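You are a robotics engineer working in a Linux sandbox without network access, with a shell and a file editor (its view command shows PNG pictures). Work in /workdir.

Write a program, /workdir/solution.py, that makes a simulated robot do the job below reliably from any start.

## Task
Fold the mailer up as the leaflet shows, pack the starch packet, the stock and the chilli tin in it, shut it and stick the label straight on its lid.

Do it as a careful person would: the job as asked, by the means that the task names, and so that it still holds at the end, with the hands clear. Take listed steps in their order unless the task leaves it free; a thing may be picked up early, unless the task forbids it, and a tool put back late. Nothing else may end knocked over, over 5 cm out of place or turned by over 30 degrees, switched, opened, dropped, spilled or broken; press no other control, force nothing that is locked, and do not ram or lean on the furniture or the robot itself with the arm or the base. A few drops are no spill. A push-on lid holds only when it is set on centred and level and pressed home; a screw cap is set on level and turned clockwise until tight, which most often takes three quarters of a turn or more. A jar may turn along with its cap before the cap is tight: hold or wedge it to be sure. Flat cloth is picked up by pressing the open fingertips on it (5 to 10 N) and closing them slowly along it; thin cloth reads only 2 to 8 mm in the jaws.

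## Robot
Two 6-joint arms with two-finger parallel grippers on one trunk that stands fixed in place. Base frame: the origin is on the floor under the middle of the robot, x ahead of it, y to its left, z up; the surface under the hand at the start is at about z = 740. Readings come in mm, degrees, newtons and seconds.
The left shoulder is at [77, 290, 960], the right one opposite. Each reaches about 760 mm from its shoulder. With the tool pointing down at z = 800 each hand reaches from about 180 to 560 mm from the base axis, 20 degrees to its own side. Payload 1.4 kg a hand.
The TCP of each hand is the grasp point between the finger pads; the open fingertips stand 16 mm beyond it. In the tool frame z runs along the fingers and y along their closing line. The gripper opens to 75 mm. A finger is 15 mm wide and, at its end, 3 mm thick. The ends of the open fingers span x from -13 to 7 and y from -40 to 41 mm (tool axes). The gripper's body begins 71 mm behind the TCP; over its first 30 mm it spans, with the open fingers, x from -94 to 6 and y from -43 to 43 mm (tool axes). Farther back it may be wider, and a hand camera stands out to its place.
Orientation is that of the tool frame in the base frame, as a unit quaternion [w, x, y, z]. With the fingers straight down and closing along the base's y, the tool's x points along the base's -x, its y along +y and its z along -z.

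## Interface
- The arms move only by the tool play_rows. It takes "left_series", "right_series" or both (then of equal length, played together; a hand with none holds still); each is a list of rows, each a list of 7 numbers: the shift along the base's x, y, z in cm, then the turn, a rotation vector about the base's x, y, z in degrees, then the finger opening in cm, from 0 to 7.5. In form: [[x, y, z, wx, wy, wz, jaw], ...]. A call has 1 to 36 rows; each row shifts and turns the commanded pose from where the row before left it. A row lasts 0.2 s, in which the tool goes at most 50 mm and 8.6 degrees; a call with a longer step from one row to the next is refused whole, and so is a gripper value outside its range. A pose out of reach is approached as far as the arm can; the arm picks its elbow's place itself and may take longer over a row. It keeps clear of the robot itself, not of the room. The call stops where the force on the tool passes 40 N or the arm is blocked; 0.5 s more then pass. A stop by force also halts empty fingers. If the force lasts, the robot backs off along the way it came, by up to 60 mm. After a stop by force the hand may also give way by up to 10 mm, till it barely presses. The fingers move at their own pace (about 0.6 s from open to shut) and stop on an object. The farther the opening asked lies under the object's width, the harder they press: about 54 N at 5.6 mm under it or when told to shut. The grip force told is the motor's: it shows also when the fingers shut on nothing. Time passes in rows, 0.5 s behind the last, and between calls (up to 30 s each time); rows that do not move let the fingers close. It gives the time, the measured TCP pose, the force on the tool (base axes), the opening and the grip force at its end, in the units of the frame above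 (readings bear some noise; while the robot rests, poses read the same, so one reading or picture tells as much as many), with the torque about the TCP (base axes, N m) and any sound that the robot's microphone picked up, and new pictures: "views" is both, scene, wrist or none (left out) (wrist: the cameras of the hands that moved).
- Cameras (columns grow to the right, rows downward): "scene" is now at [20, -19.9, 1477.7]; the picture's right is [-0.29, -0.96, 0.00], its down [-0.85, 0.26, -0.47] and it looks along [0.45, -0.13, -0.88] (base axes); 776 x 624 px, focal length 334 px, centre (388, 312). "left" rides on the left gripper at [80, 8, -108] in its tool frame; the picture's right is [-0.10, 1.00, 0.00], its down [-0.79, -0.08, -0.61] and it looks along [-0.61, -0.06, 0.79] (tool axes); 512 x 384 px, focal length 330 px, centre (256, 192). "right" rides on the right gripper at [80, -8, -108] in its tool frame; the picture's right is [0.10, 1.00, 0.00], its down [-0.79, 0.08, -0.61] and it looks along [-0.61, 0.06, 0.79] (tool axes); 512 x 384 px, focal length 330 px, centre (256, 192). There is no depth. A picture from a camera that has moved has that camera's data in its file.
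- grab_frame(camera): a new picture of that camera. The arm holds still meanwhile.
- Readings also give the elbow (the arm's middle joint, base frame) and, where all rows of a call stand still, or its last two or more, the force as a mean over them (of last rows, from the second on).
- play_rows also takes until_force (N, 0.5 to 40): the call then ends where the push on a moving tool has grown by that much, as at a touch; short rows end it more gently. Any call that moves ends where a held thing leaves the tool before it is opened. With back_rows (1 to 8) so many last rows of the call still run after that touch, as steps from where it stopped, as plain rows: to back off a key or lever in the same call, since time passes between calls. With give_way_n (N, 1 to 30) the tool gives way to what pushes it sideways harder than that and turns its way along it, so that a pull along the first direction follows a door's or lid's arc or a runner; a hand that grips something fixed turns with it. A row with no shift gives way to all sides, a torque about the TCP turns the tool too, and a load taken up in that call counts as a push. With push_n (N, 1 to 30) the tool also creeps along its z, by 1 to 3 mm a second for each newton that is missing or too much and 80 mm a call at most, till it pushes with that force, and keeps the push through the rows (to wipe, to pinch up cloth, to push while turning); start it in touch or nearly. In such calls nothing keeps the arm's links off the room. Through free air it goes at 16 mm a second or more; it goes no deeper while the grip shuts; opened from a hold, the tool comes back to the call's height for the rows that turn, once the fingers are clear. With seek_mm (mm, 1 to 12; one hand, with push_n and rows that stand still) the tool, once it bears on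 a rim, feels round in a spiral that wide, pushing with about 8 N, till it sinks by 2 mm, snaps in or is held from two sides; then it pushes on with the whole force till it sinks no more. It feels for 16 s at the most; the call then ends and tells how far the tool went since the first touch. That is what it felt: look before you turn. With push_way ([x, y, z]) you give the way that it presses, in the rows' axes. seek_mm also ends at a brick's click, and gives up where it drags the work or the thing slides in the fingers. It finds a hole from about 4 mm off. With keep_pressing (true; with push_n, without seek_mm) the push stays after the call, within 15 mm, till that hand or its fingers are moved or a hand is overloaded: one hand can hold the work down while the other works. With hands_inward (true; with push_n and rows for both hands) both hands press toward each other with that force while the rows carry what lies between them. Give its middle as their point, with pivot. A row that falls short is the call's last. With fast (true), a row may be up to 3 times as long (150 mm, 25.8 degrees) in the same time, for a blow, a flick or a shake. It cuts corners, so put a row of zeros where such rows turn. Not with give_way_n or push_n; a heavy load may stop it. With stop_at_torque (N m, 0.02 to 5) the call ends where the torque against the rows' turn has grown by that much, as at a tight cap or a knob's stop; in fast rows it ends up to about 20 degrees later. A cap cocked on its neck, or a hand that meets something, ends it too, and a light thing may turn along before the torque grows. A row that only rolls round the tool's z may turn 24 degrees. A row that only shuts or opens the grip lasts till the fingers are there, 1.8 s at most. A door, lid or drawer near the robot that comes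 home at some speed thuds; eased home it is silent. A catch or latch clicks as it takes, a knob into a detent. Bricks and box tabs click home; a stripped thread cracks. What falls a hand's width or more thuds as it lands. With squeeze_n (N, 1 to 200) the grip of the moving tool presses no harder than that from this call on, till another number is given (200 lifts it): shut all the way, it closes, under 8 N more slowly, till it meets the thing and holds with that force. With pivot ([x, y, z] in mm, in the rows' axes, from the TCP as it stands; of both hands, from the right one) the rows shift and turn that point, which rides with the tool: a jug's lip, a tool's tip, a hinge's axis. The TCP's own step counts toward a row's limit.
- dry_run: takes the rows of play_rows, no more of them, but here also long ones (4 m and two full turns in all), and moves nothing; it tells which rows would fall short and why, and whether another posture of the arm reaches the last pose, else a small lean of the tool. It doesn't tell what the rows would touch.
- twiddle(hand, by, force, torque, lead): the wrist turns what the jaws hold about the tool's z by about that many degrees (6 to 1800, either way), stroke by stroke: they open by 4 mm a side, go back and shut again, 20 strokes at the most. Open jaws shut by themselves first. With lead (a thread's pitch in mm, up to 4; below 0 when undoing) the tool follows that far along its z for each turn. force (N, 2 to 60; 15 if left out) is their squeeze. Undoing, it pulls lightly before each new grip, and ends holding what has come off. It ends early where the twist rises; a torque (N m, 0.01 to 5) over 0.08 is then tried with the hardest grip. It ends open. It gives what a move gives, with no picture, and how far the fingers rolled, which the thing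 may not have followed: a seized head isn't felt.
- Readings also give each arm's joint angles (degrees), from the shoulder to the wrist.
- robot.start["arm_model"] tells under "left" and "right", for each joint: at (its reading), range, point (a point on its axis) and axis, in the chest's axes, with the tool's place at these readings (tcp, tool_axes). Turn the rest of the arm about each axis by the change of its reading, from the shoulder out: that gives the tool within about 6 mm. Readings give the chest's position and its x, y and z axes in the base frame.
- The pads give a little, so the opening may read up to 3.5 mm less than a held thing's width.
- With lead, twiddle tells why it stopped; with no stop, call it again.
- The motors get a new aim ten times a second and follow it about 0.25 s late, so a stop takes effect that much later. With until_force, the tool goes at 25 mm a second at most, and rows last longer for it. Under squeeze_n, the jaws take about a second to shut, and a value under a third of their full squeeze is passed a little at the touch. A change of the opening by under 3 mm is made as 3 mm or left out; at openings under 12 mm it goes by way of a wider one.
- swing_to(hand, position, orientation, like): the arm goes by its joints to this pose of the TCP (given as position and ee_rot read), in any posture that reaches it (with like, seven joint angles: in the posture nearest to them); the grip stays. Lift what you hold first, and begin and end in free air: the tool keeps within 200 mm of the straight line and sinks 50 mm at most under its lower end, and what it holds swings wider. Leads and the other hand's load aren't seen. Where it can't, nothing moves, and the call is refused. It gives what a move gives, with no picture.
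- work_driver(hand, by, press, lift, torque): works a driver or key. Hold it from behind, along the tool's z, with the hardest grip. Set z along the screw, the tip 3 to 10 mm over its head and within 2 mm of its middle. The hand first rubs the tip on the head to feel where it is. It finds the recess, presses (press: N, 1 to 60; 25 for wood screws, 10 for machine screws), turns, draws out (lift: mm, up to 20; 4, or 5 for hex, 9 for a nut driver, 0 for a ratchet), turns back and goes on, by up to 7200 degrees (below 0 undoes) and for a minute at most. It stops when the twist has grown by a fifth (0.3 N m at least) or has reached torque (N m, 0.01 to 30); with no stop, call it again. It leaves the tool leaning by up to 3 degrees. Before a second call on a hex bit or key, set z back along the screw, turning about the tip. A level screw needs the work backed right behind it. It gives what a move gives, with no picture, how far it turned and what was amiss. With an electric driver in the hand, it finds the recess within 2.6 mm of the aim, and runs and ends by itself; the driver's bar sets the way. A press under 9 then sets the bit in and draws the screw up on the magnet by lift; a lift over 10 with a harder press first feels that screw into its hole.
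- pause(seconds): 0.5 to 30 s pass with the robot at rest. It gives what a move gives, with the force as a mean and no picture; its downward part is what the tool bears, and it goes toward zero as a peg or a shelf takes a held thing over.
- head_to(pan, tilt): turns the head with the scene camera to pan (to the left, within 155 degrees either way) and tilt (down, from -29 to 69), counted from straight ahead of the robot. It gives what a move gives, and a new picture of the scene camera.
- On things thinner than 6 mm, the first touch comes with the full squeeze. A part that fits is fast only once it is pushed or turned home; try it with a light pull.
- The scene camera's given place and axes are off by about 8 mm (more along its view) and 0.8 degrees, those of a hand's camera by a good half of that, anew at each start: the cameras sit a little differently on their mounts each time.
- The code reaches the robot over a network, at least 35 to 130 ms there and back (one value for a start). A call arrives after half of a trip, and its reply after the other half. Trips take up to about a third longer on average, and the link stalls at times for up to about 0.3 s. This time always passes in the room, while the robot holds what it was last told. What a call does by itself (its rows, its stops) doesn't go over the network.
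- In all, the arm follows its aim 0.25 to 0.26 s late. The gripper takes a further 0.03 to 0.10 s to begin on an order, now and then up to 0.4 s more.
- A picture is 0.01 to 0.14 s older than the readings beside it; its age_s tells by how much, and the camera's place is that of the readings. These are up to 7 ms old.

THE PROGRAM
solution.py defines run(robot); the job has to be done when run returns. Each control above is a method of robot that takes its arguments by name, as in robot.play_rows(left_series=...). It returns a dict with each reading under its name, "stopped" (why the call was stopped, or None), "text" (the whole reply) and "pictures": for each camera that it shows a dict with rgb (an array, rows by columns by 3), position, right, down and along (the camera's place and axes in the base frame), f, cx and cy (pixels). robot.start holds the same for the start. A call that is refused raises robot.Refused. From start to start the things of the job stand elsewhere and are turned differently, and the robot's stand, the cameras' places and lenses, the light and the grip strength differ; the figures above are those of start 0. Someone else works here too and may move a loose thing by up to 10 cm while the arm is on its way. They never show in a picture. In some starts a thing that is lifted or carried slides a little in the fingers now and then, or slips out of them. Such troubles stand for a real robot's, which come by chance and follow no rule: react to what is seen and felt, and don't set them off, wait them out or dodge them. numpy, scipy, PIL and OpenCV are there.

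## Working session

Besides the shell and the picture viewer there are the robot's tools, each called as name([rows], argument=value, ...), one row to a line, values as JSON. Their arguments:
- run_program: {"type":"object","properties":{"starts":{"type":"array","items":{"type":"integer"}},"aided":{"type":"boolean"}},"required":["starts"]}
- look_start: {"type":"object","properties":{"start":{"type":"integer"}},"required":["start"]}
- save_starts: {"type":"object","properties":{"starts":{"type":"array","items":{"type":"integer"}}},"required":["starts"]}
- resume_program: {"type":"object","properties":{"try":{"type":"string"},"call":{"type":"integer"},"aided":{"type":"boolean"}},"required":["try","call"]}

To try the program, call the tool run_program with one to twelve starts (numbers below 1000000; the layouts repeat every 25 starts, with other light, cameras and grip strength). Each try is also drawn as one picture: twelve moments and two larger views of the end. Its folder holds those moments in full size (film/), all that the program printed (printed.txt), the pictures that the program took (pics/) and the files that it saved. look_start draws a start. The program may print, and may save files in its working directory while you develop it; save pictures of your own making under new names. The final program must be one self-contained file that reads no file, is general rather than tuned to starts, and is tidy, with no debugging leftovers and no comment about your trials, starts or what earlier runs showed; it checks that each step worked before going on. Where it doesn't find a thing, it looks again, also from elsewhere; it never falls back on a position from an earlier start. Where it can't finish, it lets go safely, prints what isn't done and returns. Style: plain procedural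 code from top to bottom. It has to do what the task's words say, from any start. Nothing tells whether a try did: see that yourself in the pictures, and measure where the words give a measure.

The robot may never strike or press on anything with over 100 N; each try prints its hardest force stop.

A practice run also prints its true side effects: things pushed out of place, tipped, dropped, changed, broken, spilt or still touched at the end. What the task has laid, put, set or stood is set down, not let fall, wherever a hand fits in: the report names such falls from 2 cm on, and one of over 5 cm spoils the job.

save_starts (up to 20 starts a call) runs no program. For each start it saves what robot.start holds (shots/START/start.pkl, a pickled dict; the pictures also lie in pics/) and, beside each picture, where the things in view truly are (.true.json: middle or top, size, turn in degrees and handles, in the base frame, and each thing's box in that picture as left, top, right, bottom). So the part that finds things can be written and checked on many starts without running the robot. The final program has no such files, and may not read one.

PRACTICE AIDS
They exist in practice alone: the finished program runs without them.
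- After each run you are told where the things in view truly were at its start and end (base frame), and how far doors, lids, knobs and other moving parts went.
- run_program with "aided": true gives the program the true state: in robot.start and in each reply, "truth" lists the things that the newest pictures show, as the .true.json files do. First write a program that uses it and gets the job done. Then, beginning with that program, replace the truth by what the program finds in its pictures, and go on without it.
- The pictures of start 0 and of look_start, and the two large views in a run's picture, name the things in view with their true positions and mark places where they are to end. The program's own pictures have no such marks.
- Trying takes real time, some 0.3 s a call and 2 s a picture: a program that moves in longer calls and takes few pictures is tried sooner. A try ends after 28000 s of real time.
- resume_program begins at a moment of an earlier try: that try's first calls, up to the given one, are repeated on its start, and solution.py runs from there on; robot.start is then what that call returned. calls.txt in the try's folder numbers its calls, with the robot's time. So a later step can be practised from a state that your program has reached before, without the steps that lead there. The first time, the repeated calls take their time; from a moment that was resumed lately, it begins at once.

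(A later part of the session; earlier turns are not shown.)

```bash
cd /workdir; wc -l src/p*.py; cat src/p1.py src/p2.py
```

```text
  246 src/p1.py
   63 src/p2.py
  274 src/p3.py
  129 src/p4.py
  290 src/p5.py
  163 src/p6.py
  176 src/p7.py
  267 src/p8.py
   75 src/p9.py
 1683 total
"""Folds the mailer, packs it, shuts it and labels it.

Lengths are in mm, angles in degrees, forces in N. The mailer's frame has its origin on the table under the middle
of the base, u toward the lid, v to the left and z up. Hand poses are written for the left hand in that frame and are
mirrored for the right one. An aim is (TCP, tool axes, jaw opening, force that the fingertips are to exert).
"""
import re
from contextlib import suppress

import cv2
import numpy as np
from scipy.optimize import least_squares
from scipy.spatial.transform import Rotation

LEFT, RIGHT, HEAD = 1, -1, 0
HANDS = (LEFT, RIGHT)
NAME = {LEFT: 'left', RIGHT: 'right', HEAD: 'scene'}
TABLE = 740.0
UP = np.array([0.0, 0, 1])
NO_PUSH = np.zeros(3)
S = {}


class Trouble(Exception):
    """A step did not go as planned."""


def require(condition, complaint):
    if not condition:
        raise Trouble(complaint)


# ---------------------------------------------------------------- arms

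DOWN = np.diag([-1.0, 1.0, -1.0])
MIRROR = np.diag([1.0, -1.0, 1.0])
TIP, PALM = np.array([2.0, 0, 16]), np.array([6.0, 0, -71])
LINKS = np.array([[20.1, 0, 0], [0, 0, 263.8], [-60.1, 0, 244.9], [0, 0, 73.8], [0, 0, 0], [43.9, 0, 166.3]])
LOWEST = np.array([-146.0, -86, 16, -88, 4, -118])
HIGHEST = np.array([171.0, 116, 173, 88, 176, 118])
STIFFNESS = np.array([80.0, 72, 65, 13, 13, 10])  # N m per radian
DEAD_BAND = np.array([0.18, 0.62, 0.4, 0.25, 0.3, 0.3])


def cos_sin(degrees):
    return np.cos(np.radians(degrees)), np.sin(np.radians(degrees))


def turn(vector):
    return Rotation.from_rotvec(vector, degrees=True).as_matrix()


def turn_of(R):
    return Rotation.from_matrix(R).as_rotvec(degrees=True)


def spin(axis, degrees):
    c, s = cos_sin(degrees)
    i, j = (axis + 1) % 3, (axis + 2) % 3
    R = np.eye(3)
    R[i, i], R[i, j], R[j, i], R[j, j] = c, -s, s, c
    return R


def forward(side, q):
    """TCP and tool axes at these joint angles, with a point on each joint's axis and that axis."""
    p, R, points, axes = np.array([60.0, side * 300, 959.8]), np.eye(3), [], []
    for angle, axis, sign, link in zip(q - [0, 0, 0, 0, 90, 0], (2, 1, 1, 1, 0, 2), (-side, 1, 1, 1, -side, -side), LINKS):
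        points.append(p)
        axes.append(sign * R[:, axis])
        R = R @ spin(axis, sign * angle)
        p = p + R @ link
    return p, R, np.array(points), np.array(axes)


def inverse(side, p, R):
    wrist = p - R @ LINKS[5] - [60, side * 300, 959.8]
    heading = np.degrees(np.arctan2(wrist[1], wrist[0]))
    local = spin(2, -heading) @ R
    pitch = np.degrees(np.arctan2(local[0, 2], local[2, 2])) % 360
    swing = np.degrees(np.arcsin(np.clip(local[1, 2], -1, 1)))
    rest = spin(0, swing) @ spin(1, -pitch) @ local
    roll = np.degrees(np.arctan2(rest[1, 0], rest[0, 0]))
    c, s = cos_sin(pitch)
    out, up = np.hypot(wrist[0], wrist[1]) - 20.1 - 73.8 * s, wrist[2] - 73.8 * c
    upper, lower = 263.8, np.hypot(60.1, 244.9)
    bend = np.arccos(np.clip((out ** 2 + up ** 2 - upper ** 2 - lower ** 2) / (2 * upper * lower), -1, 1))
    shoulder = np.degrees(np.arctan2(out, up) - np.arctan2(lower * np.sin(bend), upper + lower * np.cos(bend)))
    elbow = np.degrees(bend + np.arctan2(60.1, 244.9))
    return np.array([-side * heading, shoulder, elbow, pitch - shoulder - elbow, 90 + side * swing, -side * roll])


def read_pose(side):
    w, x, y, z = S['reply'][NAME[side] + '_ee_rot']
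    return np.array(S['reply'][NAME[side] + '_position'], float), Rotation.from_quat([x, y, z, w]).as_matrix()


def opening(side):
    return S['reply'][NAME[side] + '_width']


def joints_for(side, aim):
    """The joint readings at which the hand is truly at the aim."""
    return inverse(side, *aim[:2]) - S['errors'][side][:6]


def measured(side):
    return forward(side, inverse(side, *read_pose(side)) + S['errors'][side][:6])[:2]


def leeway(side, aim):
    """Degrees left to the nearest joint limit."""
    q = joints_for(side, aim)
    return min((q - LOWEST).min(), (HIGHEST - q).min())


def within_reach(side, aim, offset=TIP, margin=1):
    """The aim, leaned forward about its fingertip as far as elbow and wrist need it."""
    R, tip, axis = aim[1], aim[0] + aim[1] @ offset, mailer_frame()[1][:, 1]
    for _ in range(30):
        q = joints_for(side, (tip - R @ offset, R))
        excess = max(LOWEST[2] + 3 * margin - q[2], q[3] + margin - HIGHEST[3])
        if excess <= 0:
            break
        R = turn(-min(2, 0.3 + excess / 3) * axis) @ R
    return tip - R @ offset, R, *aim[2:]


def tip_error(side):
    (p, R), aim = measured(side), S['aim'][side]
    return p + R @ TIP - aim[0] - aim[1] @ TIP


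def rebase(side, jaw):
    S['command'][side] = read_pose(side)
    S['aim'][side] = (*measured(side), jaw, NO_PUSH)
    S['lead'][side] = np.zeros(6)


def trim(side):
    """In free air, takes what the hand lacks of its aim into the next command."""
    (p, R), wanted, command = read_pose(side), forward(side, np.clip(joints_for(side, S['aim'][side]), LOWEST, HIGHEST)), S['command'][side]
    S['command'][side] = command[0] + p - wanted[0], R @ wanted[1].T @ command[1]


def between(start, aims, speed):
    dense = []
    for aim in aims:
        (p, R, jaw, push), rotation = start, turn_of(aim[1] @ start[1].T)
        count = np.ceil(max(np.linalg.norm(aim[0] - p) / speed, np.linalg.norm(rotation) / min(7.0, 1 + speed / 2),
                            np.linalg.norm(aim[3] - push) / max(2.0, speed / 5), 1e-3))
        for share in np.arange(1, count + 1) / count:
            dense.append((p + share * (aim[0] - p), turn(share * rotation) @ R, jaw + share * (aim[2] - jaw), push + share * (aim[3] - push)))
        start = aim
    return dense


def row_to(side, aim, contact):
    """The next row; it leads the soft joints by their dead band and by what the push bends them."""
    aim = within_reach(side, aim)
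    q = joints_for(side, aim)
    S['lead'][side] = np.clip(S['lead'][side] + 2 * (q - joints_for(side, S['aim'][side])), -DEAD_BAND, DEAD_BAND)
    p, R, points, axes = forward(side, q)
    torque = np.cross(axes, (p + R @ contact - points) / 1000) @ aim[3]
    p, R = forward(side, np.clip(q + S['lead'][side] + np.degrees(torque / STIFFNESS), LOWEST, HIGHEST))[:2]
    shift, rotation = p - S['command'][side][0], turn_of(R @ S['command'][side][1].T)
    shift, rotation = shift / max(1, np.linalg.norm(shift) / 49), rotation / max(1, np.linalg.norm(rotation) / 8.5)
    S['command'][side] = S['command'][side][0] + shift, turn(rotation) @ S['command'][side][1]
    S['aim'][side] = aim
    return [*map(float, shift / 10), *map(float, rotation), float(np.clip(aim[2] / 10, 0, 7.5))]


def move(paths, speed=35, rest=0, free=False, views='none', contact=TIP, **options):
    """Moves the hands through their lists of aims at so many mm a row. free: they end in free air."""
    dense = {side: between(S['aim'][side], aims, speed) for side, aims in paths.items()}
    done, count, short_rows = 0, max(map(len, dense.values())) + rest, 0
    while done < count:
        batch, commands, rows = range(done, min(count, done + 36)), [dict(S['command'])], {side: [] for side in dense}
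        for i in batch:
            for side, aims in dense.items():
                rows[side].append(row_to(side, aims[min(i, len(aims) - 1)], contact))
            commands.append(dict(S['command']))
        reply = S['reply'] = S['robot'].play_rows(**{NAME[side] + '_series': rows[side] for side in rows}, **options, views=views if batch.stop == count else 'none')
        S['clicks'] += str(reply.get('heard')).count('click')
        done, stopped = batch.stop, reply['stopped'] or ''
        short = {side: text for side in HANDS for key, text in reply.items() if key.startswith(NAME[side] + ' hand out of reach')}
        if 'left the tool' in stopped:  # card also jumps in the jaws; the callers check what they hold
            done = batch.start + int(re.search(r'\d+', stopped).group())
            count = max(count, done + 2)
            for side in HANDS:
                S['command'][side] = read_pose(side)
                dense.setdefault(side, [S['aim'][side]])
        elif stopped or short:
            row, lack = (float(re.search(pattern, ' '.join(short.values()) + ' row 0 by 99').group(1)) for pattern in (r'row (\d+)', r'by (\d+)'))
            short_rows += 1
            if stopped or lack > 15 or short_rows > 4:
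                for side in HANDS if stopped else paths:
                    rebase(side, 0 if S['aim'][side][2] == 0 and reply[NAME[side] + '_finger_force'] > 5 else opening(side))
                raise Trouble(stopped or 'a pose is out of reach')
            done, S['command'] = batch.start + int(row), commands[int(row)]  # a row that falls a little short only ends the call
            count = max(count, done + (views != 'none' and not reply['pictures']))
            for side in short:
                S['command'][side] = commands[int(row) - 1][side] if S['aim'][side][3].any() else read_pose(side)
    for side in paths if free else ():
        trim(side)


def tool(yaw=0, lean=0, toward=0):
    """Fingers down, turned by yaw, their tips then leaning out toward a heading."""
    return spin(2, toward) @ spin(1, -lean) @ spin(2, yaw - toward) @ DOWN


def mailer_frame():
    return np.array([*S['mailer'][:2], TABLE]), spin(2, S['mailer'][5])


def pose(side, point, R, jaw, finger=0, push=NO_PUSH, frame=None):
    """The aim that puts a fingertip (finger 1 or -1; 0: midway) at the point."""
    origin, axes = frame or mailer_frame()
    flip = MIRROR if side == RIGHT else np.eye(3)
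    R, tip, offset = axes @ flip @ R @ flip, origin + axes @ flip @ point, TIP + [0, side * finger * jaw / 2, 0]
    return within_reach(side, (tip - R @ offset, R, jaw, axes @ flip @ push), offset, 4)


def pressing(aim, force):
    return (*aim[:3], -force * UP)


def backed(aim, distance, jaw=None):
    return aim[0] - distance * aim[1][:, 2], aim[1], aim[2] if jaw is None else jaw, NO_PUSH


def raised(aim, height):
    return aim[0] + height * UP, aim[1], aim[2], NO_PUSH


def swung(aim, point, vector, force=0):
    """The aim turned about a point; point and rotation vector are in the mailer's frame."""
    origin, axes = mailer_frame()
    centre, R = origin + axes @ point, turn(axes @ vector)
    return centre + R @ (aim[0] - centre), R @ aim[1], aim[2], -force * UP


def rise(side, height=130):
    aim = S['aim'][side]
    return [raised(aim, 0), raised(aim, max(0, TABLE + height - aim[0][2]))]


# ---------------------------------------------------------------- the mailer's panels

# name, parent, outline of the left half on the flat blank (u toward the lid, v to the left); the first point lies on the crease
MIDDLE = [('base', None, [(-61.5, 113), (61.5, 113)]),
          ('front', 'base', [(-61.5, 110), (-134, 110)]),
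          ('back', 'base', [(61.5, 110), (134.5, 110)]),
          ('lid', 'back', [(134.5, 102), (254.5, 102)]),
          ('tuck', 'lid', [(254.5, 98), (300, 98), (314, 91), (320.5, 75)])]
SIDES = [('front ear', 'front', [(-63.5, 110), (-63.5, 167.5), (-115, 167.5), (-126, 152), (-130, 134), (-130, 110)]),
         ('back ear', 'back', [(63.5, 110), (63.5, 167.5), (115, 167.5), (126, 152), (130, 134), (130, 110)]),
         ('outer', 'base', [(-61.5, 113), (-61.5, 186), (61.5, 186), (61.5, 113)]),
         ('top', 'outer', [(-58, 186), (-58, 193), (58, 193), (58, 186)]),
         ('inner', 'top', [(-58, 193), (-55.5, 262.5), (55.5, 262.5), (58, 193)]),
         ('wing', 'lid', [(136, 102), (139.5, 120), (150, 136), (167, 153), (186, 166.5), (224, 166.5), (246, 102)])]


def build_model():
    keys, parents, pivots, axes, outlines = [], [], [], [], []
    for name, parent, half in MIDDLE:
        keys.append(name)
        parents.append(parent)
        pivots.append([half[0][0], 0, 0])
        axes.append([0, -np.sign(half[0][0]), 0])
        outlines.append(np.array(half + [(u, -v) for u, v in half[::-1]]))
    for side in HANDS:
        for name, parent, outline in SIDES:
            keys.append((name, side))
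            parents.append(parent if parent in keys else (parent, side))
            pivots.append([0, side * outline[0][1], 0])
            axes.append([side, 0, 0])
            outlines.append(np.array(outline) * [1, side])
    parents = [-1] + [keys.index(parent) for parent in parents[1:]]
    chart = np.full((700, 700), -1, np.int16)
    carries = np.eye(len(keys), dtype=bool)
    for k, outline in enumerate(outlines):
        cv2.fillPoly(chart, [np.round(outline[:, ::-1] + 350).astype(np.int32)], k)
        carries[k] |= carries[max(parents[k], 0)]
    edges = []
    for k, outline in enumerate(outlines):
        for a, b in zip(outline, np.roll(outline, -1, 0)):
            length = np.linalg.norm(b - a)
            along, count = (b - a) / length, int(length / 9)
            out = np.array([along[1], -along[0]]) * np.sign((a - outline.mean(0)) @ [along[1], -along[0]])
            for share in (np.arange(count) + 0.5) / max(count, 1):
                point = a + share * (b - a)
                beyond = chart[tuple(np.round(point + 1.4 * out + 350).astype(int))]
                edges.append([*point, 0, *along, 0, *out, 0, k, beyond < 0 or (beyond != parents[k] and parents[beyond] != k)])
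    edges = np.array(edges, float)
    return dict(keys=keys, parents=parents, pivots=np.array(pivots, float), axes=np.array(axes, float), chart=chart, carries=carries, outlines=outlines,
                points=edges[:, :3], along=edges[:, 3:6], out=edges[:, 6:9], panel=edges[:, 9].astype(int), cut=edges[:, 10] > 0)


M = build_model()


def panel_frames(origin, axes, angles):
    turns, shifts = [axes], [origin + 1.5 * axes[:, 2]]
    for parent, pivot, R in zip(M['parents'][1:], M['pivots'][1:], turn(M['axes'][1:] * angles[1:, None])):
        turns.append(turns[parent] @ R)
        shifts.append(shifts[parent] + turns[parent] @ pivot - turns[-1] @ pivot)
    return np.array(turns), np.array(shifts)
```

```bash
cd /workdir; cat src/p4.py src/p5.py
```

```text
# ---------------------------------------------------------------- keeping track of the mailer

NUDGE = {HEAD: [1.5, 1.5, 2.5, 0.15, 0.15, 0.15], LEFT: [1.5, 1.5, 1.5, 0.45, 0.45, 0.45], RIGHT: [1.5, 1.5, 1.5, 0.45, 0.45, 0.45]}


def slot(panel):
    return HINGES + M['keys'].index(panel)


def angle(panel):
    return S['mailer'][slot(panel)]


def scan_crease(views, x, mean, spread, entry):
    """x with the best angle for one crease."""
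    trials = [x + (value - x[entry]) * np.eye(len(x))[entry] for value in mean[entry] + np.arange(-2.5, 2.51, 6 / spread[entry]) * spread[entry]]
    return max(trials, key=lambda trial: agreement(views, trial, 'broad') - 0.5 * ((trial[entry] - mean[entry]) / spread[entry]) ** 2)


def fit_mailer(views, start, shift, expect):
    """Fits the mailer from a place that is right to about shift; expect gives (angle, spread) for the creases that moved."""
    mean = np.r_[start[:2], TABLE, 0, 0, start[5:VIEWS], np.zeros(6 * len(views))]
    spread = np.concatenate([[shift, shift, 0.5, 0.4, 0.4, shift / 3], np.full(VIEWS - HINGES, 2.5), *[NUDGE[view['camera']] for view in views]])
    spread[HINGES] = 1e-3
    for panel, (value, width) in expect.items():
        mean[slot(panel)], spread[slot(panel)] = value, width
    x = best_fit(views, search(views, mean, np.minimum(spread, 20), 5000, 4), mean, spread)[0]
    for entry in HINGES + np.nonzero(spread[HINGES:VIEWS] > 9)[0]:
        x = scan_crease(views, x, mean, spread, entry)
    return refine(views, x, mean, spread, (2, 1.5, 1.2, 1))[0]


def observe(*outcomes, shift=6):
    """Finds the mailer in the newest pictures, in the one of these outcomes that fits best. Returns how far it has moved."""
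    views, outcomes = [edge_view(view) for view in fresh_views()], outcomes or [{}]

    def best(starts, shift):
        return max((fit_mailer(views, start, shift, expect) for start in starts for expect in outcomes), key=lambda x: agreement(views, x))

    x = best([S['mailer']], shift)
    if supported_share(views, x) < 0.58:
        centre = np.r_[S['mailer'][:6], x[HINGES:VIEWS], np.zeros(6 * len(views))]
        x = best([x] + sweep_table(views, centre, (126, 126), np.arange(-36, 37, 3), 2), 6)
        require(supported_share(views, x) > 0.45, 'the mailer is not to be seen')
    moved = np.linalg.norm(x[:2] - S['mailer'][:2])
    S['mailer'] = x[:VIEWS]
    return moved


def park(side):
    place = np.clip(place_of(S['mailer']), [340, -150, -20], [440, 150, 20])
    return pose(side, [-50, 215, 180], tool(0, 10, -90), 50, frame=frame_at(place))


def look(*outcomes, shift=6):
    """Takes the hands that do not hold the mailer up to where their cameras see it, and finds it."""
    move({side: rise(side) + [park(side)] for side in HANDS if side not in S['holds']}, free=True, views='both')
    return observe(*outcomes, shift=shift)


def find_blank():
    """Finds the flat blank in the head's picture."""
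    for tilt in (60, 52, 66):
        S['reply'] = S['robot'].head_to(pan=0, tilt=tilt)
        view = plain_view(HEAD)
        columns, rows = project(view, np.mgrid[320:600:8, -150:150:8, TABLE:TABLE + 1].reshape(3, -1).T).astype(int).T
        S['warm'][HEAD] = np.median(tones(view['rgb'])[1][rows, columns])
        views, spread = [edge_view(view)], np.r_[40, 40, 0.01, 0.01, 0.01, 8, np.full(VIEWS - HINGES, 0.01), ERROR_SPREAD[HEAD, 6:]]
        guesses = sweep_table(views, np.r_[380, 0, TABLE, np.zeros(VIEWS + 3)], (140, 270), np.arange(-80, 81, 2.5), 4)
        x = max((refine(views, guess, guess, spread)[0] for guess in guesses), key=lambda x: agreement(views, x))
        if supported_share(views, x) > 0.55:
            S['mailer'] = x[:VIEWS]
            return view
    raise Trouble('the blank is not to be seen')


def calibrate(scene):
    """Shows the flat blank to each hand's camera from several sides to learn where the hands truly are."""
    sights, tips = [sight_blank(scene, ERROR_SPREAD[HEAD, 6:])], {side: [] for side in HANDS}
    frame = np.array([np.clip(S['mailer'][0], 360, 410), np.clip(S['mailer'][1], -110, 110), TABLE]), np.eye(3)
    stations = [([0, 140, 170], tool(0, 10)), ([-40, 130, 115], tool(80, 8, -90)), ([0, 160, 135], spin(0, -50) @ tool(0, 22)),
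                ([0, 160, 130], tool(-90, 45, -90)), ([-50, 175, 105], tool(-90, 35)), ([-20, 175, 110], tool(0, 15, -60))]
    for count, (point, R) in enumerate(stations):
        move({side: [pose(side, point, R, 75, frame=frame)] for side in HANDS}, rest=1, free=True, views='wrist')
        for view in fresh_views():
            S['warm'].setdefault(view['camera'], np.percentile(tones(view['rgb'])[1], 70))
            sights.append(sight_blank(view, np.repeat([7, 2] if count else [13, 3], 3)))
            pixels = fingertips(view)
            if pixels is not None:
                tips[view['camera']].append((view, pixels))
        sights = [sight for sight in sights if sight]
        solve_errors(sights, tips)
    return all(sum(sight['view']['camera'] == side for sight in sights) >= 4 for side in HANDS)


def map_room(scene):
    """Distance to the nearest other thing for each 4 mm cell of the table; below zero inside one."""
    scene['position'], scene['axes'] = true_camera(scene, S['errors'][HEAD])
    cells = np.moveaxis(np.mgrid[0:1000:4, -700:700:4, TABLE:TABLE + 1][..., 0], 0, -1)
    taken = cv2.remap(foreign_mask(scene['rgb'], S['warm'][HEAD]), project(scene, cells).astype(np.float32), None, cv2.INTER_NEAREST)
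    taken[:76] = 0
    S['room'] = 4 * (cv2.distanceTransform(1 - taken, cv2.DIST_L2, 5) - cv2.distanceTransform(taken, cv2.DIST_L2, 5))


def roomy_place(x, y, yaws, rear=320, left=270, right=270):
    """The place (x, y, yaw) near (x, y) where the mailer, reaching so far to the rear and the sides, is in reach and clear of other things."""
    def spots(u, v):
        return places[:, :1] + c * u - s * v, places[:, 1:2] + s * u + c * v

    places = np.stack(np.meshgrid(np.arange(320, 460, 5), np.arange(-200, 201, 5), yaws), -1).reshape(-1, 3)
    c, s = cos_sin(places[:, 2:])
    xs, ys = spots(*np.clip(M['points'][M['cut']][::3, :2], [-270, -right], [rear, left]).T)
    clear = S['room'][(xs / 4).astype(int), ((ys + 700) / 4).astype(int)].min(1)
    xs, ys = spots(92, np.array([140, -140]))
    reach = np.hypot(xs - 60, ys - [300, -300]).max(1)
    cost = 10 * np.maximum(0, 20 - clear) ** 2 + 100 * np.maximum(0, 8 - clear) ** 2 + 3 * np.maximum(0, reach - 500) ** 2
    return places[(cost + (places[:, 0] - x) ** 2 + 0.6 * (places[:, 1] - y) ** 2 + 25 * places[:, 2] ** 2).argmin()].astype(float)


def survey():
    table = np.array([0, 0, TABLE]), np.eye(3)
    move({side: rise(side, 230) + [pose(side, [290, 395, 250], tool(0, 10), 75, frame=table)] for side in HANDS}, free=True)
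    S['errors'][:] = 0
    scene = find_blank()
    require(calibrate(scene), "the hands' cameras do not find the blank")
    require(look() < 6, 'the blank has been moved')
    map_room(scene)


# ---------------------------------------------------------------- grips

def unit(vector):
    return np.divide(vector, np.linalg.norm(vector) + 1e-9)


def hold(side, force):
    """Presses the mailer to the table where this hand has it."""
    S['holds'] = {side: pressing(S['aim'][side], force)}
    move({side: [S['holds'][side]]}, 5)


def hold_down(side, u, v, R, jaw, force=20):
    """Holds the card to the table with both fingertips."""
    move({side: rise(side) + [pose(side, [u, v, 130], R, jaw), pose(side, [u, v, 25], R, jaw)]}, free=True)
    move({side: [pose(side, [u, v, 3], R, jaw)]}, 5)
    hold(side, force)


def hold_by_side_panel(side):
    hold_down(side, -25, 182, tool(0, 5), 46)


def keep_up(side, limit=18):
    require(np.linalg.norm(tip_error(side)) < limit, 'a hand is held back')


def holds_card(side):
    return 0.8 < opening(side) < 12


def pinch(side, aim, far=70):
    move({side: [backed(aim, far, 36), backed(aim, 45, 36)]}, free=True)
    move({side: [backed(aim, 0, 36)] + [backed(aim, 0, 0)] * 4}, 12, squeeze_n=200)
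    require(holds_card(side), 'the fingers missed the card')


def let_go(side, jaw=36, far=80):
    aim = S['aim'][side]
    S['holds'].pop(side, None)
    move({side: [backed(aim, 0)] * 2 + [backed(aim, 0, jaw)] * 3 + [backed(aim, far, jaw)]}, 20)


def withdraw(side):
    """Opens a hand and draws it back and up from wherever it has got to."""
    S['holds'].pop(side, None)
    aim = S['aim'][side] = *measured(side), opening(side), NO_PUSH
    jaw = 0 if side == RIGHT and S['label'] is not None else max(36, opening(side))
    if aim[0][2] < TABLE + 170 or jaw > aim[2]:
        with suppress(Trouble):
            move({side: [backed(aim, 0, jaw)] * 3 + [backed(aim, 60, jaw)]}, 15)
    with suppress(Trouble):
        move({side: rise(side, 170)}, 20)


def release(side):
    """Takes a hand off the mailer, if it is still low."""
    if S['aim'][side][0][2] < TABLE + 100:
        let_go(side, max(36, opening(side)))
        move({side: rise(side, 170)})


def place_of(x):
    return x[[0, 1, 5]]


def frame_at(place):
    return np.array([*place[:2], TABLE]), spin(2, place[2])


def carry(hands, goal):
    """Takes the mailer, held by these hands, to a place (x, y, yaw) on the table."""
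    (origin, axes), start = mailer_frame(), place_of(S['mailer'])

    def aim_at(side, share, height):
        p, R = S['aim'][side][:2]
        there, turned = frame_at(start + share * (goal - start))
        return there + turned @ axes.T @ (p - origin) + height * UP, turned @ axes.T @ R, 0, NO_PUSH

    move({side: [aim_at(side, *stage) for stage in ((0, 3), (0.33, 3), (0.67, 3), (1, 3), (1, 0))] for side in hands}, 10)
    S['mailer'][[0, 1, 5]] = goal


def flap_aim(side, hinge, out, yaw, finger, jaw, a, r, lean, inward=0, along=0):
    """A finger behind a flap at angle a, r from its level crease, pushing toward the crease and along the arc."""
    c, s = cos_sin(a)
    radial, tangent = c * np.array([*out, 0]) + s * UP, c * UP - s * np.array([*out, 0])
    R = tool(yaw, lean, np.degrees(np.arctan2(-out[1], -out[0])))
    return pose(side, np.array([*hinge, 1.5]) + r * radial, R, jaw, finger, along * tangent - inward * radial)


def fold(side, aim_at, angles, force):
    """Pushes a stiff flap through the angles, and harder where the finger lags; the holding hand bears against the push."""
    held, extra = S['holds'][-side], 0
    for first, last in zip(angles, angles[1:]):
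        for stroke in (np.linspace(first, last, 4)[1:], [last] * 3):
            aims = [aim_at(a, force(a) + extra) for a in stroke]
            pushes = [aim[3] * [1, 1, 0] for aim in aims]
            move({side: aims, -side: [(*held[:3], held[3] - unit(push) * min(np.linalg.norm(push), -held[3][2] / 5)) for push in pushes]}, 8)
            lag = -tip_error(side) @ unit(S['aim'][side][3])
            extra = np.clip(extra + 0.17 * lag, -2.5, 4)
            if lag < 9:
                break


# ---------------------------------------------------------------- front and back walls, ears

def drag(places, point):
    """One stroke of both hands, lightly pressed on the mailer, that takes it through three places."""
    spots = {side: [pose(side, point, tool(0, 15, -60), 50, 1, frame=frame_at(place - [0, 0, places[1, 2]])) for place in places] for side in HANDS}
    move({side: [raised(spots[side][0], 100), raised(spots[side][0], 20)] for side in HANDS}, free=True)
    move({side: [spots[side][0], pressing(spots[side][0], 4)] for side in HANDS}, 6)
    for stage in (1, 2):
        pulls = {side: 3.5 * unit(spots[side][stage][0] - spots[side][stage - 1][0]) for side in HANDS}
        move({side: [(*spot[:3], pulls[side] - 4 * UP) for spot in spots[side][stage - 1:stage + 1]] for side in HANDS}, 6, rest=1)
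    for _ in range(2):
        lags = {side: -tip_error(side) * [1, 1, 0] for side in HANDS}
        if max(map(np.linalg.norm, lags.values())) > 5:
            move({side: [(*spots[side][2][:3], S['aim'][side][3] + 0.15 * lags[side])] for side in HANDS}, 6, rest=2)
    S['mailer'][[0, 1, 5]] = places[2]
    ends = {side: (spots[side][2][0] + tip_error(side), *spots[side][2][1:]) for side in HANDS}
    move({side: [ends[side], raised(ends[side], 110)] for side in HANDS}, 25, free=True, views='both')
    observe(shift=15)


def drag_blank(goal):
    """A stroke toward the goal that keeps the flat blank clear of other things."""
    start = place_of(S['mailer'])
    share = min(1, 28 / (abs(goal[2] - start[2]) + 1e-6))
    middle, end = (roomy_place(*(start + part * (goal - start))[:2], [start[2] + part * (goal[2] - start[2])]) for part in (share / 2, share))
    drag(np.array([start, middle, goal if share == 1 else end]), [0, 105, 3])


def align_blank(tolerance=20):
    goal, last = roomy_place(400, 0, np.arange(-12, 13, 3)), np.inf
    for _ in range(8):
        miss = np.linalg.norm((place_of(S['mailer']) - goal) * [1, 1, 3])
        if miss < tolerance or (miss < 70 and miss > last - 10):
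            break
        last = miss
        drag_blank(goal)
    require(abs(S['mailer'][5]) < 25, 'the blank does not slide into place')


def back_ear_aim(side, wall, lean):
    c, s = cos_sin(wall)
    return pose(side, [61.5 + 40 * c - 25 * s, 110, 1.5 + 40 * s + 25 * c], tool(0, lean), 0)


def fold_back_ear(side):
    """Lifts a back ear's edge with a finger pad and folds it flat over, so that it springs back to upright."""
    ear, low = ('back ear', side), (15, 19, 11)[S['tries'] % 3]

    def aim(a, r, lean, inward=0, along=0):
        return flap_aim(side, (92, 110), (0, 1), 0, 1, 50, a, r, lean, inward, along)

    if angle(ear) > 75:
        return
    align_blank(70)
    if angle(('back ear', -side)) > 70:
        pinch(-side, back_ear_aim(-side, 0, 0))
        hold(-side, 15)
    else:
        hold_down(-side, 70, 70, tool(0, 15), 75)
    move({side: [raised(aim(0, 68, low), 110), raised(aim(0, 68, low), 22)]}, free=True)
    move({side: [aim(0, 68, low, 0, -3)] * 2}, 4)
    move({side: [aim(0, 55, low, 0, -3), aim(0, 55, low, 7, -2)]}, 4)
    move({side: [aim(0, 55, low, 7, 1)] + [aim(a, r, lean, inward, 2) for a, r, lean, inward in
                 ((10, 55, low, 7), (20, 55, low, 7), (30, 55, 20, 6), (40, 54, 30, 5), (50, 52, 45, 3), (55, 42, 50, 1))]}, 4)
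    move({side: [aim(a, 39, 50, 0, 2) for a in (70, 90, 110, 130, 150, 170)]}, 7, rest=1)
    move({side: [aim(a, 39, 50) for a in (170, 140, 110, 80, 60)] + [aim(45, 84, 40)]}, 14)
    let_go(-side, max(36, opening(-side)))
    look({ear: (88, 8)}, {ear: (25, 20)})
    require(angle(ear) > 75, 'a back ear does not fold')


def tilt_back_wall(side, by):
    move({side: [swung(S['aim'][side], [61.5, 0, 1.5], [0, -a, 0], 2) for a in np.linspace(0, by, 7)]}, 8)


def raise_back_wall():
    """Hand over hand by its ears; on the way the hands set the blank straight."""
    if angle('back') > 22:
        return
    align_blank(70)
    pinch(LEFT, back_ear_aim(LEFT, angle('back'), 0))
    tilt_back_wall(LEFT, 48 - angle('back'))
    pinch(RIGHT, back_ear_aim(RIGHT, 48, 0))
    carry(HANDS, roomy_place(388, 0, np.arange(-6, 7, 3), rear=268))
    let_go(LEFT)
    tilt_back_wall(RIGHT, 47)
    tilt_back_wall(RIGHT, -47)
    let_go(RIGHT)
    look({'back': (35, 12), 'lid': (-1, 3), ('back ear', LEFT): (90, 4), ('back ear', RIGHT): (90, 4)})
    require(angle('back') > 22, 'the back wall does not stay up')


def front_wall_aim(a, along=0, r=None, jaw=60):
    r = r or np.interp(a, [70, 110], [50, 54])
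    return flap_aim(LEFT, (-61.5, 82), (-1, 0), -90, -1, jaw, a, r, np.interp(a, [45, 100, 140, 170], [43, 50, 50, 35]), 0, along)


def reach_under_front_wall(a):
    def aim(u, z, lean):
        return pose(LEFT, [u, 82, z], tool(-90, lean), 60, -1)

    move({LEFT: rise(LEFT) + [aim(-145, 125, 10), aim(-141, 65, 22)]}, free=True)
    move({LEFT: [aim(-80 - 50 * cos_sin(a)[0], 50 * cos_sin(a)[1] - 3, 36), front_wall_aim(a)]}, 12)


def lift_front_wall():
    """Tips the blank back to get a finger under the front wall, presses it flat again, and holds it clear of that wall."""
    def holder(u, tilt=0, force=0):
        return pose(RIGHT, [61.5, 52, 0] + spin(1, tilt) @ [u - 61.5, 0, 3], tool(0, 5), 44, 0, -force * UP)

    pinch(RIGHT, back_ear_aim(RIGHT, angle('back'), 35))
    release(LEFT)
    tilt_back_wall(RIGHT, -22)
    reach_under_front_wall(42)
    tilt_back_wall(RIGHT, 6)
    let_go(RIGHT)
    move({RIGHT: rise(RIGHT) + [raised(holder(-20, 40), 50), holder(-20, 40)]}, free=True)
    move({RIGHT: [holder(-20, 30), holder(-20, 18, 1)]}, 6)
    shares = np.linspace(0, 1, 11)[1:]
    move({RIGHT: [holder(-20, 18 * (1 - share), 1 + 13 * share) for share in shares], LEFT: [front_wall_aim(42, 4.5 * share) for share in shares]}, 10)
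    hold(RIGHT, 20)
    fold(LEFT, front_wall_aim, [42, 52, 66], lambda a: 5.5)
    move({LEFT: [front_wall_aim(55, 3)] + [front_wall_aim(46, 1, jaw=jaw) for jaw in (60, 45, 30, 15, 0, 0, 0)], RIGHT: [holder(-20, 0, 20)]}, 16, squeeze_n=200)
    require(holds_card(LEFT), 'the finger missed the front wall')
    move({RIGHT: [holder(-20), raised(holder(-20), 20), raised(holder(23), 25)], LEFT: [S['aim'][LEFT]]}, 12, views='both')
    observe({'front': (45, 4)}, shift=10)
    move({RIGHT: [raised(holder(23), 15), holder(23)]}, 5)
    hold(RIGHT, 23)
    move({LEFT: [front_wall_aim(46, 1, jaw=jaw) for jaw in (15, 30, 45, 60)]})


def raise_front_wall():
    """Folds the front wall over until it springs back to upright."""
    def outcome(wall, width, ears):
        return {'front': (wall, width), 'back': (angle('back') - 3, 4), ('front ear', LEFT): (ears, 10), ('front ear', RIGHT): (ears, 10)}

    if angle('front') > 72:
        return
    release(RIGHT)
    if angle('front') < 33:
        lift_front_wall()
    else:
        hold_down(RIGHT, 23, 52, tool(0, 5), 44, 23)
        release(LEFT)
        reach_under_front_wall(min(angle('front') - 8, 42))
    fold(LEFT, front_wall_aim, [46, 65, 85, 105, 125, 140], lambda a: np.interp(a, [46, 65, 140], [3, 6, 8]))
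    keep_up(LEFT, 26)
    hold(RIGHT, 10)
    fold(LEFT, front_wall_aim, [140, 150, 160, 170], lambda a: 8 + (a - 140) * 0.37)
    move({LEFT: [front_wall_aim(a, (a - 90) * 0.08) for a in (150, 130, 110, 90)] + [front_wall_aim(70, 0, 58), front_wall_aim(60, 0, 105)], RIGHT: [pressing(S['aim'][RIGHT], 20)]}, 10)
    look(outcome(90, 7, -38), outcome(55, 12, -5), outcome(10, 12, 0))
    require(angle('front') > 72, 'the front wall does not stay up')


def fold_front_ear(side):
    """Sweeps a front ear into the jaws and rolls it in against the wall, so that it springs back to point at the lid."""
    ear = 'front ear', side

    def aim(wall, a, e, jaw=0, lean=8, height=42):
        """The outer finger at angle a round the ear's crease, the jaws turned to take an ear at angle e."""
        R = spin(1, wall - 90)
        return pose(side, [-61.5, 110, 1.5] + R @ spin(2, -a) @ [-1.5 * (jaw > 0), 39, height], R @ spin(2, -e) @ tool(90, lean, -90), jaw, 1)

    if -side not in S['holds']:
        hold_by_side_panel(-side)
    wall, now = angle('front'), angle(ear)
    first = next(e for e in np.arange(now, 90, 2) if min(leeway(side, aim(wall, now - 30, e, 66, -10)), leeway(side, aim(wall, e, e))) > 3)
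    above = aim(wall, now - 30, first, 66, -10)
    move({side: rise(side, 150) + [aim(wall, now - 30, max(first, 50), 66, 0, 150), raised(above, 70), raised(above, 45)]}, free=True)
    move({side: [above, aim(wall, (now - 30 + first) / 2, first, 66, -10), aim(87, first, first, 66, 0)]
          + [aim(85, first, first, jaw) for jaw in (50, 35, 20, 8, 0, 0, 0)]}, 11, squeeze_n=200)
    require(holds_card(side), 'the fingers missed a front ear')
    move({side: [aim(83, e, e) for e in np.linspace(first, 168, 12)]}, 10, rest=8)
    move({side: [aim(84, e, e) for e in (140, 120, 100, 86)]}, 12)
    let_go(side, 36, 70)
    look({ear: (85, 8), 'front': (87, 4)}, {ear: (10, 25), 'front': (87, 5)})
    require(angle(ear) > 72, 'a front ear does not stay in')


def fold_front_ears():
    for side in (RIGHT, LEFT):
        if angle(('front ear', side)) <= 72:
            fold_front_ear(side)
```

```bash
cd /workdir; cat src/p6.py src/p9.py
```

```text
# ---------------------------------------------------------------- side walls

def hold_back_wall():
    """The right hand stands the back wall upright by its ear; the left one hands it over."""
    if RIGHT in S['holds'] and angle('back') > 70:
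        return
    if RIGHT not in S['holds']:
        hold_by_side_panel(RIGHT)
    move({LEFT: rise(LEFT, 170)})
    pinch(LEFT, back_ear_aim(LEFT, angle('back'), 15), 65)
    release(RIGHT)
    tilt_back_wall(LEFT, 54 - angle('back'))
    pinch(RIGHT, back_ear_aim(RIGHT, 54, 6), 65)
    carry(HANDS, roomy_place(420, 0, np.arange(-6, 7, 3), rear=215))
    let_go(LEFT)
    move({LEFT: rise(LEFT, 170) + [park(LEFT)]})
    tilt_back_wall(RIGHT, 43)
    hold(RIGHT, 15)
    look({'back': (90, 4), 'lid': (-1, 2)})
    require(holds_card(RIGHT) and angle('back') > 70, 'the back wall does not come upright')


def lid_frame(lean=None):
    """The mailer's frame, turned about the lid's crease by as much as the lid leans forward from upright."""
    (origin, axes), (c, s) = mailer_frame(), cos_sin(angle('back'))
    R = axes @ spin(1, 90 - angle('back') - angle('lid') if lean is None else -lean)
    return origin + axes @ [61.5 + 73 * c, 0, 1.5 + 73 * s] - R @ [61.5, 0, 74.5], R


def ease_lid():
    """Pushes the lid back a little, so that the inner walls pass its wings."""
    def aim(u, force=0):
        return pose(LEFT, [u, -5, 238], tool(0, 66, -20), 0, 0, [force, 0, 0], lid_frame(0))

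    move({LEFT: [pose(LEFT, [-20, 150, 238], tool(0, 45), 0), aim(20)]}, free=True)
    move({LEFT: [aim(55), aim(80, 2), aim(128, 2), aim(128, 2), aim(70)]}, 10)
    move({LEFT: [aim(20), pose(LEFT, [-20, 150, 238], tool(0, 45), 0)]})
    look({'lid': (-11, 6), 'back': (90, 2)}, shift=8)


def hold_wall(side, point, R, thickness):
    """Pinches an upright wall from above."""
    def aim(z, jaw):
        return pose(side, [*point, z], R, jaw)

    move({side: rise(side, 170) + [aim(170, 44), aim(110, 44)]}, free=True)
    move({side: [aim(42, 44)] + [aim(42, 0)] * 4}, 15, squeeze_n=200)
    require(0.4 * thickness < opening(side) < thickness + 7, 'the fingers missed a wall')
    hold(side, 12)


def hold_side_wall(side):
    hold_wall(side, [-10, 109.5], tool(0, 22), 9)


def fork(side, v, z, lean, jaw, push=NO_PUSH):
    """Open jaws leaning in from the side, the inner fingertip at (v, z)."""
    return pose(side, [20, v, z], spin(0, -lean) @ tool(0, 36), jaw, -1, push)


def side_wall_aim(side, tilt, outer, inner, lean, jaw, force, r=52, gap=2):
    """The fork behind the inner wall; inner is that wall's angle to the base, and the box is tilted on its far edge."""
    point = np.array([0, 226, 1.5]) + spin(0, outer) @ [0, 73, 0] + spin(0, min(inner, outer + 85)) @ [0, 7, 0] + spin(0, inner) @ [0, r, -gap]
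    _, v, z = spin(0, tilt) @ point
    return fork(side, v - 113, z, lean, jaw, force * spin(0, inner + tilt)[:, 2])


def lift_side_panel(side):
    """The holding hand tilts the box, and the other gets under the side panel and bends it up."""
    held = S['holds'][-side]

    def tilted(tilt):
        return swung(held, [0, -side * 113, 0], [side * tilt * 1.05, 0, 0], 15 - tilt / 4)

    move({-side: [tilted(tilt) for tilt in (0, 10, 20, 30)]}, 8)
    move({side: rise(side, 170) + [fork(side, 290, 210, 40, 64), fork(side, 285, 150, 60, 64)]}, free=True)
    stages = np.array([(30, 0, 0, 60, 64, 0, 40, 30), (30, 8, 14, 60, 64, 0.5, 36, 2), (15, 30, 46, 58, 64, 1, 33, 2), (0, 55, 73, 55, 64, 1, 30, 2)])
    move({side: [side_wall_aim(side, *stages[0])]}, 15)
    stages = np.concatenate([np.linspace(a, b, 7)[1:] for a, b in zip(stages, stages[1:])])
    move({side: [side_wall_aim(side, *stage) for stage in stages], -side: [tilted(stage[0]) for stage in stages]}, 20, rest=1)


def crease_left_side():
    """Bends the left side up beforehand, since the back wall's ear is too pliant to tilt the box by."""
    if LEFT not in S['holds']:
        hold_by_side_panel(LEFT)
    release(RIGHT)
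    hold_wall(RIGHT, [-65, 70], tool(-90, 4), 2)
    release(LEFT)
    lift_side_panel(LEFT)
    move({LEFT: [side_wall_aim(LEFT, 0, *stage) for stage in ((72, 92, 55, 64, 1.5, 24), (83, 105, 55, 64, 3.5, 22))]}, 8, rest=1)
    move({LEFT: [side_wall_aim(LEFT, 0, *stage) for stage in ((62, 76, 55, 50, 0, 28), (44, 55, 55, 36, 0, 36, 14))] + [fork(LEFT, 270, 115, 50, 36), fork(LEFT, 265, 180, 30, 50)]}, 14)
    look({('outer', LEFT): (42, 8), ('top', LEFT): (5, 4), ('inner', LEFT): (5, 5)}, {('outer', LEFT): (5, 10)}, shift=10)
    require(angle(('outer', LEFT)) > 28, 'the left side does not stay up')


def roll_side_wall(side):
    """Rolls the side panel up, over and down inside."""
    def aims(*stages):
        return [side_wall_aim(side, 0, *stage) for stage in stages]

    outer = angle(('outer', side))
    if outer < 28:
        lift_side_panel(side)
    else:
        inner = outer + angle(('top', side)) + angle(('inner', side))
        move({side: rise(side, 170) + [fork(side, 275, 180, 30, 40), fork(side, 275, 115, 52, 40)]}, free=True)
        move({side: aims((outer, inner, 55, 40, 0, 36, 18), (outer, inner, 55, 46, 0, 34), (58, max(inner, 74), 55, 64, 0.5, 30))}, 12)
    move({side: aims((72, 92, 55, 64, 1.5, 24), (88, 112, 55, 64, 4, 20))}, 8)
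    keep_up(side)
    move({side: aims((90, 135, 50, 64, 6, 18), (90, 160, 36, 62, 6, 18), (90, 180, 14, 60, 5.5, 24))}, 6)
    keep_up(side)
    move({side: aims((90, 200, 0, 56, 4, 40), (90, 220, 0, 52, 3, 52), (90, 232, 0, 50, 2, 62))}, 4)
    keep_up(side)


def latch_side_wall(side):
    """The palm flattens the wall's top, the jaws bring the tabs over their slots, and as they ease the palm presses them home."""
    def aim(jaw, down, z=13):
        return pose(side, [26, 110 - max(0, jaw - 17) * 0.45, z], tool(0, 40), jaw, 0, [down / 12, 0, -down])

    S['clicks'] = 0
    for down in (23, 24, 25):
        move({side: [aim(50, 0, 22), aim(50, 0)]}, 5)
        move({side: [aim(50, down)] * 3 + [aim(jaw, down - 2) for jaw in (44, 38, 32, 32)]}, 12, contact=PALM)
        move({side: [aim(28, 0, 20)] + [aim(0, 0, 20)] * 5 + [aim(0, down)]}, 15, contact=PALM, squeeze_n=200)
        for squeeze in (10, 6, 3):
            if not S['clicks']:
                move({side: [aim(0, down)] * 3}, contact=PALM, squeeze_n=squeeze)
        move({side: [aim(15, down)] * 4 + [aim(16, 0, 16)]}, 20, contact=PALM)
        if S['clicks']:
            break
    let_go(side, 40, 70)


def fold_side_wall(side):
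    if side == LEFT:
        if angle(('outer', LEFT)) < 28:
            crease_left_side()
        hold_back_wall()
        if angle('lid') > -5:
            ease_lid()
    elif LEFT not in S['holds']:
        hold_side_wall(LEFT)
        carry([LEFT], roomy_place(410, 65, [0], rear=90, left=125))  # leaves the right forearm room beside the table
        hold(LEFT, 12)
        look()
    if angle(('outer', side)) < 78:
        roll_side_wall(side)
    else:
        move({side: rise(side, 170) + [pose(side, [20, 95, 130], tool(0, 36), 50), pose(side, [20, 95, 90], tool(0, 36), 50)]}, free=True)
    latch_side_wall(side)
    move({side: rise(side, 170)})
    look({('outer', side): (90, 3), ('top', side): (90, 3), ('inner', side): (90, 3), ('front ear', side): (90, 1), ('outer', -side): (10, 8) if side == LEFT else (90, 2)},
         {('outer', side): (40, 20), ('top', side): (30, 25), ('inner', side): (40, 25)})
    require(S['clicks'] and angle(('outer', side)) > 80, 'a side wall does not lock')
    if side == RIGHT:
        carry([LEFT], roomy_place(368, 0, [0], rear=80, left=185, right=185))
    release(-side)
    look({'back': (88, 10), 'front': (89, 4)})
    require(angle('back') > 80, 'the back wall falls back')


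# ---------------------------------------------------------------- the job

def both(name):
    return [(name, side) for side in HANDS]


def side_panels(side):
    return [(name, side) for name in ('outer', 'top', 'inner')]


# what is to be done, the step that does it, and the creases that may have moved when it goes wrong
STEPS = [('find the blank', survey, []),
         ('lay the blank straight', align_blank, []),
         ('fold the left back ear', lambda: fold_back_ear(LEFT), both('back ear')),
         ('fold the right back ear', lambda: fold_back_ear(RIGHT), both('back ear')),
         ('raise the back wall', raise_back_wall, ['back']),
         ('raise the front wall', raise_front_wall, ['front', 'back']),
         ('fold the front ears', fold_front_ears, both('front ear')),
         ('fold the left side wall', lambda: fold_side_wall(LEFT), ['back'] + side_panels(LEFT)),
         ('fold the right side wall', lambda: fold_side_wall(RIGHT), side_panels(RIGHT)),
         ('pack the starch packet', lambda: pack('starch packet'), ['lid']),
         ('pack the stock', lambda: pack('stock'), ['lid']),
         ('pack the chilli tin', lambda: pack('chilli tin'), ['lid']),
         ('fold the wings', fold_right_wing, ['lid'] + both('wing')),
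         ('bend the tuck flap', bend_tuck, ['tuck']),
         ('shut the lid', shut_lid, ['lid', 'tuck']),
         ('turn the mailer', turn_mailer, []),
         ('stick the label on', stick_label, [])]


def recover(loose):
    """Frees the working hand, makes the other one hold the mailer again, and looks at what has become of it."""
    for side in HANDS:
        held = S['holds'].get(side)
        if held and (held[2] > 0 or opening(side) > 0.8):
            continue
        withdraw(side)
    for side, held in S['holds'].items():
        move({side: [held]}, 6, rest=2)
    if angle('back') > 22 and angle(('outer', LEFT)) < 70 and not S['holds']:
        hold_by_side_panel(RIGHT)  # until a side wall locks, the lid's weight tips the blank back
    if 'room' in S:
        look({panel: (angle(panel), 8) for panel in loose}, {panel: (45, 28) for panel in loose}, shift=15)


def attempt(name, step, loose):
    for S['tries'] in range(5):
        try:
            if S['tries']:
                recover(loose)
            step()
            return True
        except (Trouble, S['robot'].Refused) as trouble:
            print(f'{name}: {trouble}')
    return False


def begin(robot):
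    S.update(robot=robot, reply=robot.start, command={}, aim={}, lead={}, warm={}, holds={}, label=None, clicks=0, errors=np.zeros((3, 12)),
             mailer=np.zeros(VIEWS), random=np.random.default_rng(0))
    for side in HANDS:
        rebase(side, opening(side))


def run(robot):
    begin(robot)
    for number, step in enumerate(STEPS):
        if not attempt(*step):
            for side in HANDS:
                withdraw(side)
            print('Not done:', ', '.join(name for name, *_ in STEPS[number:]))
            return
    print('The mailer is folded, packed, shut and labelled.')
```

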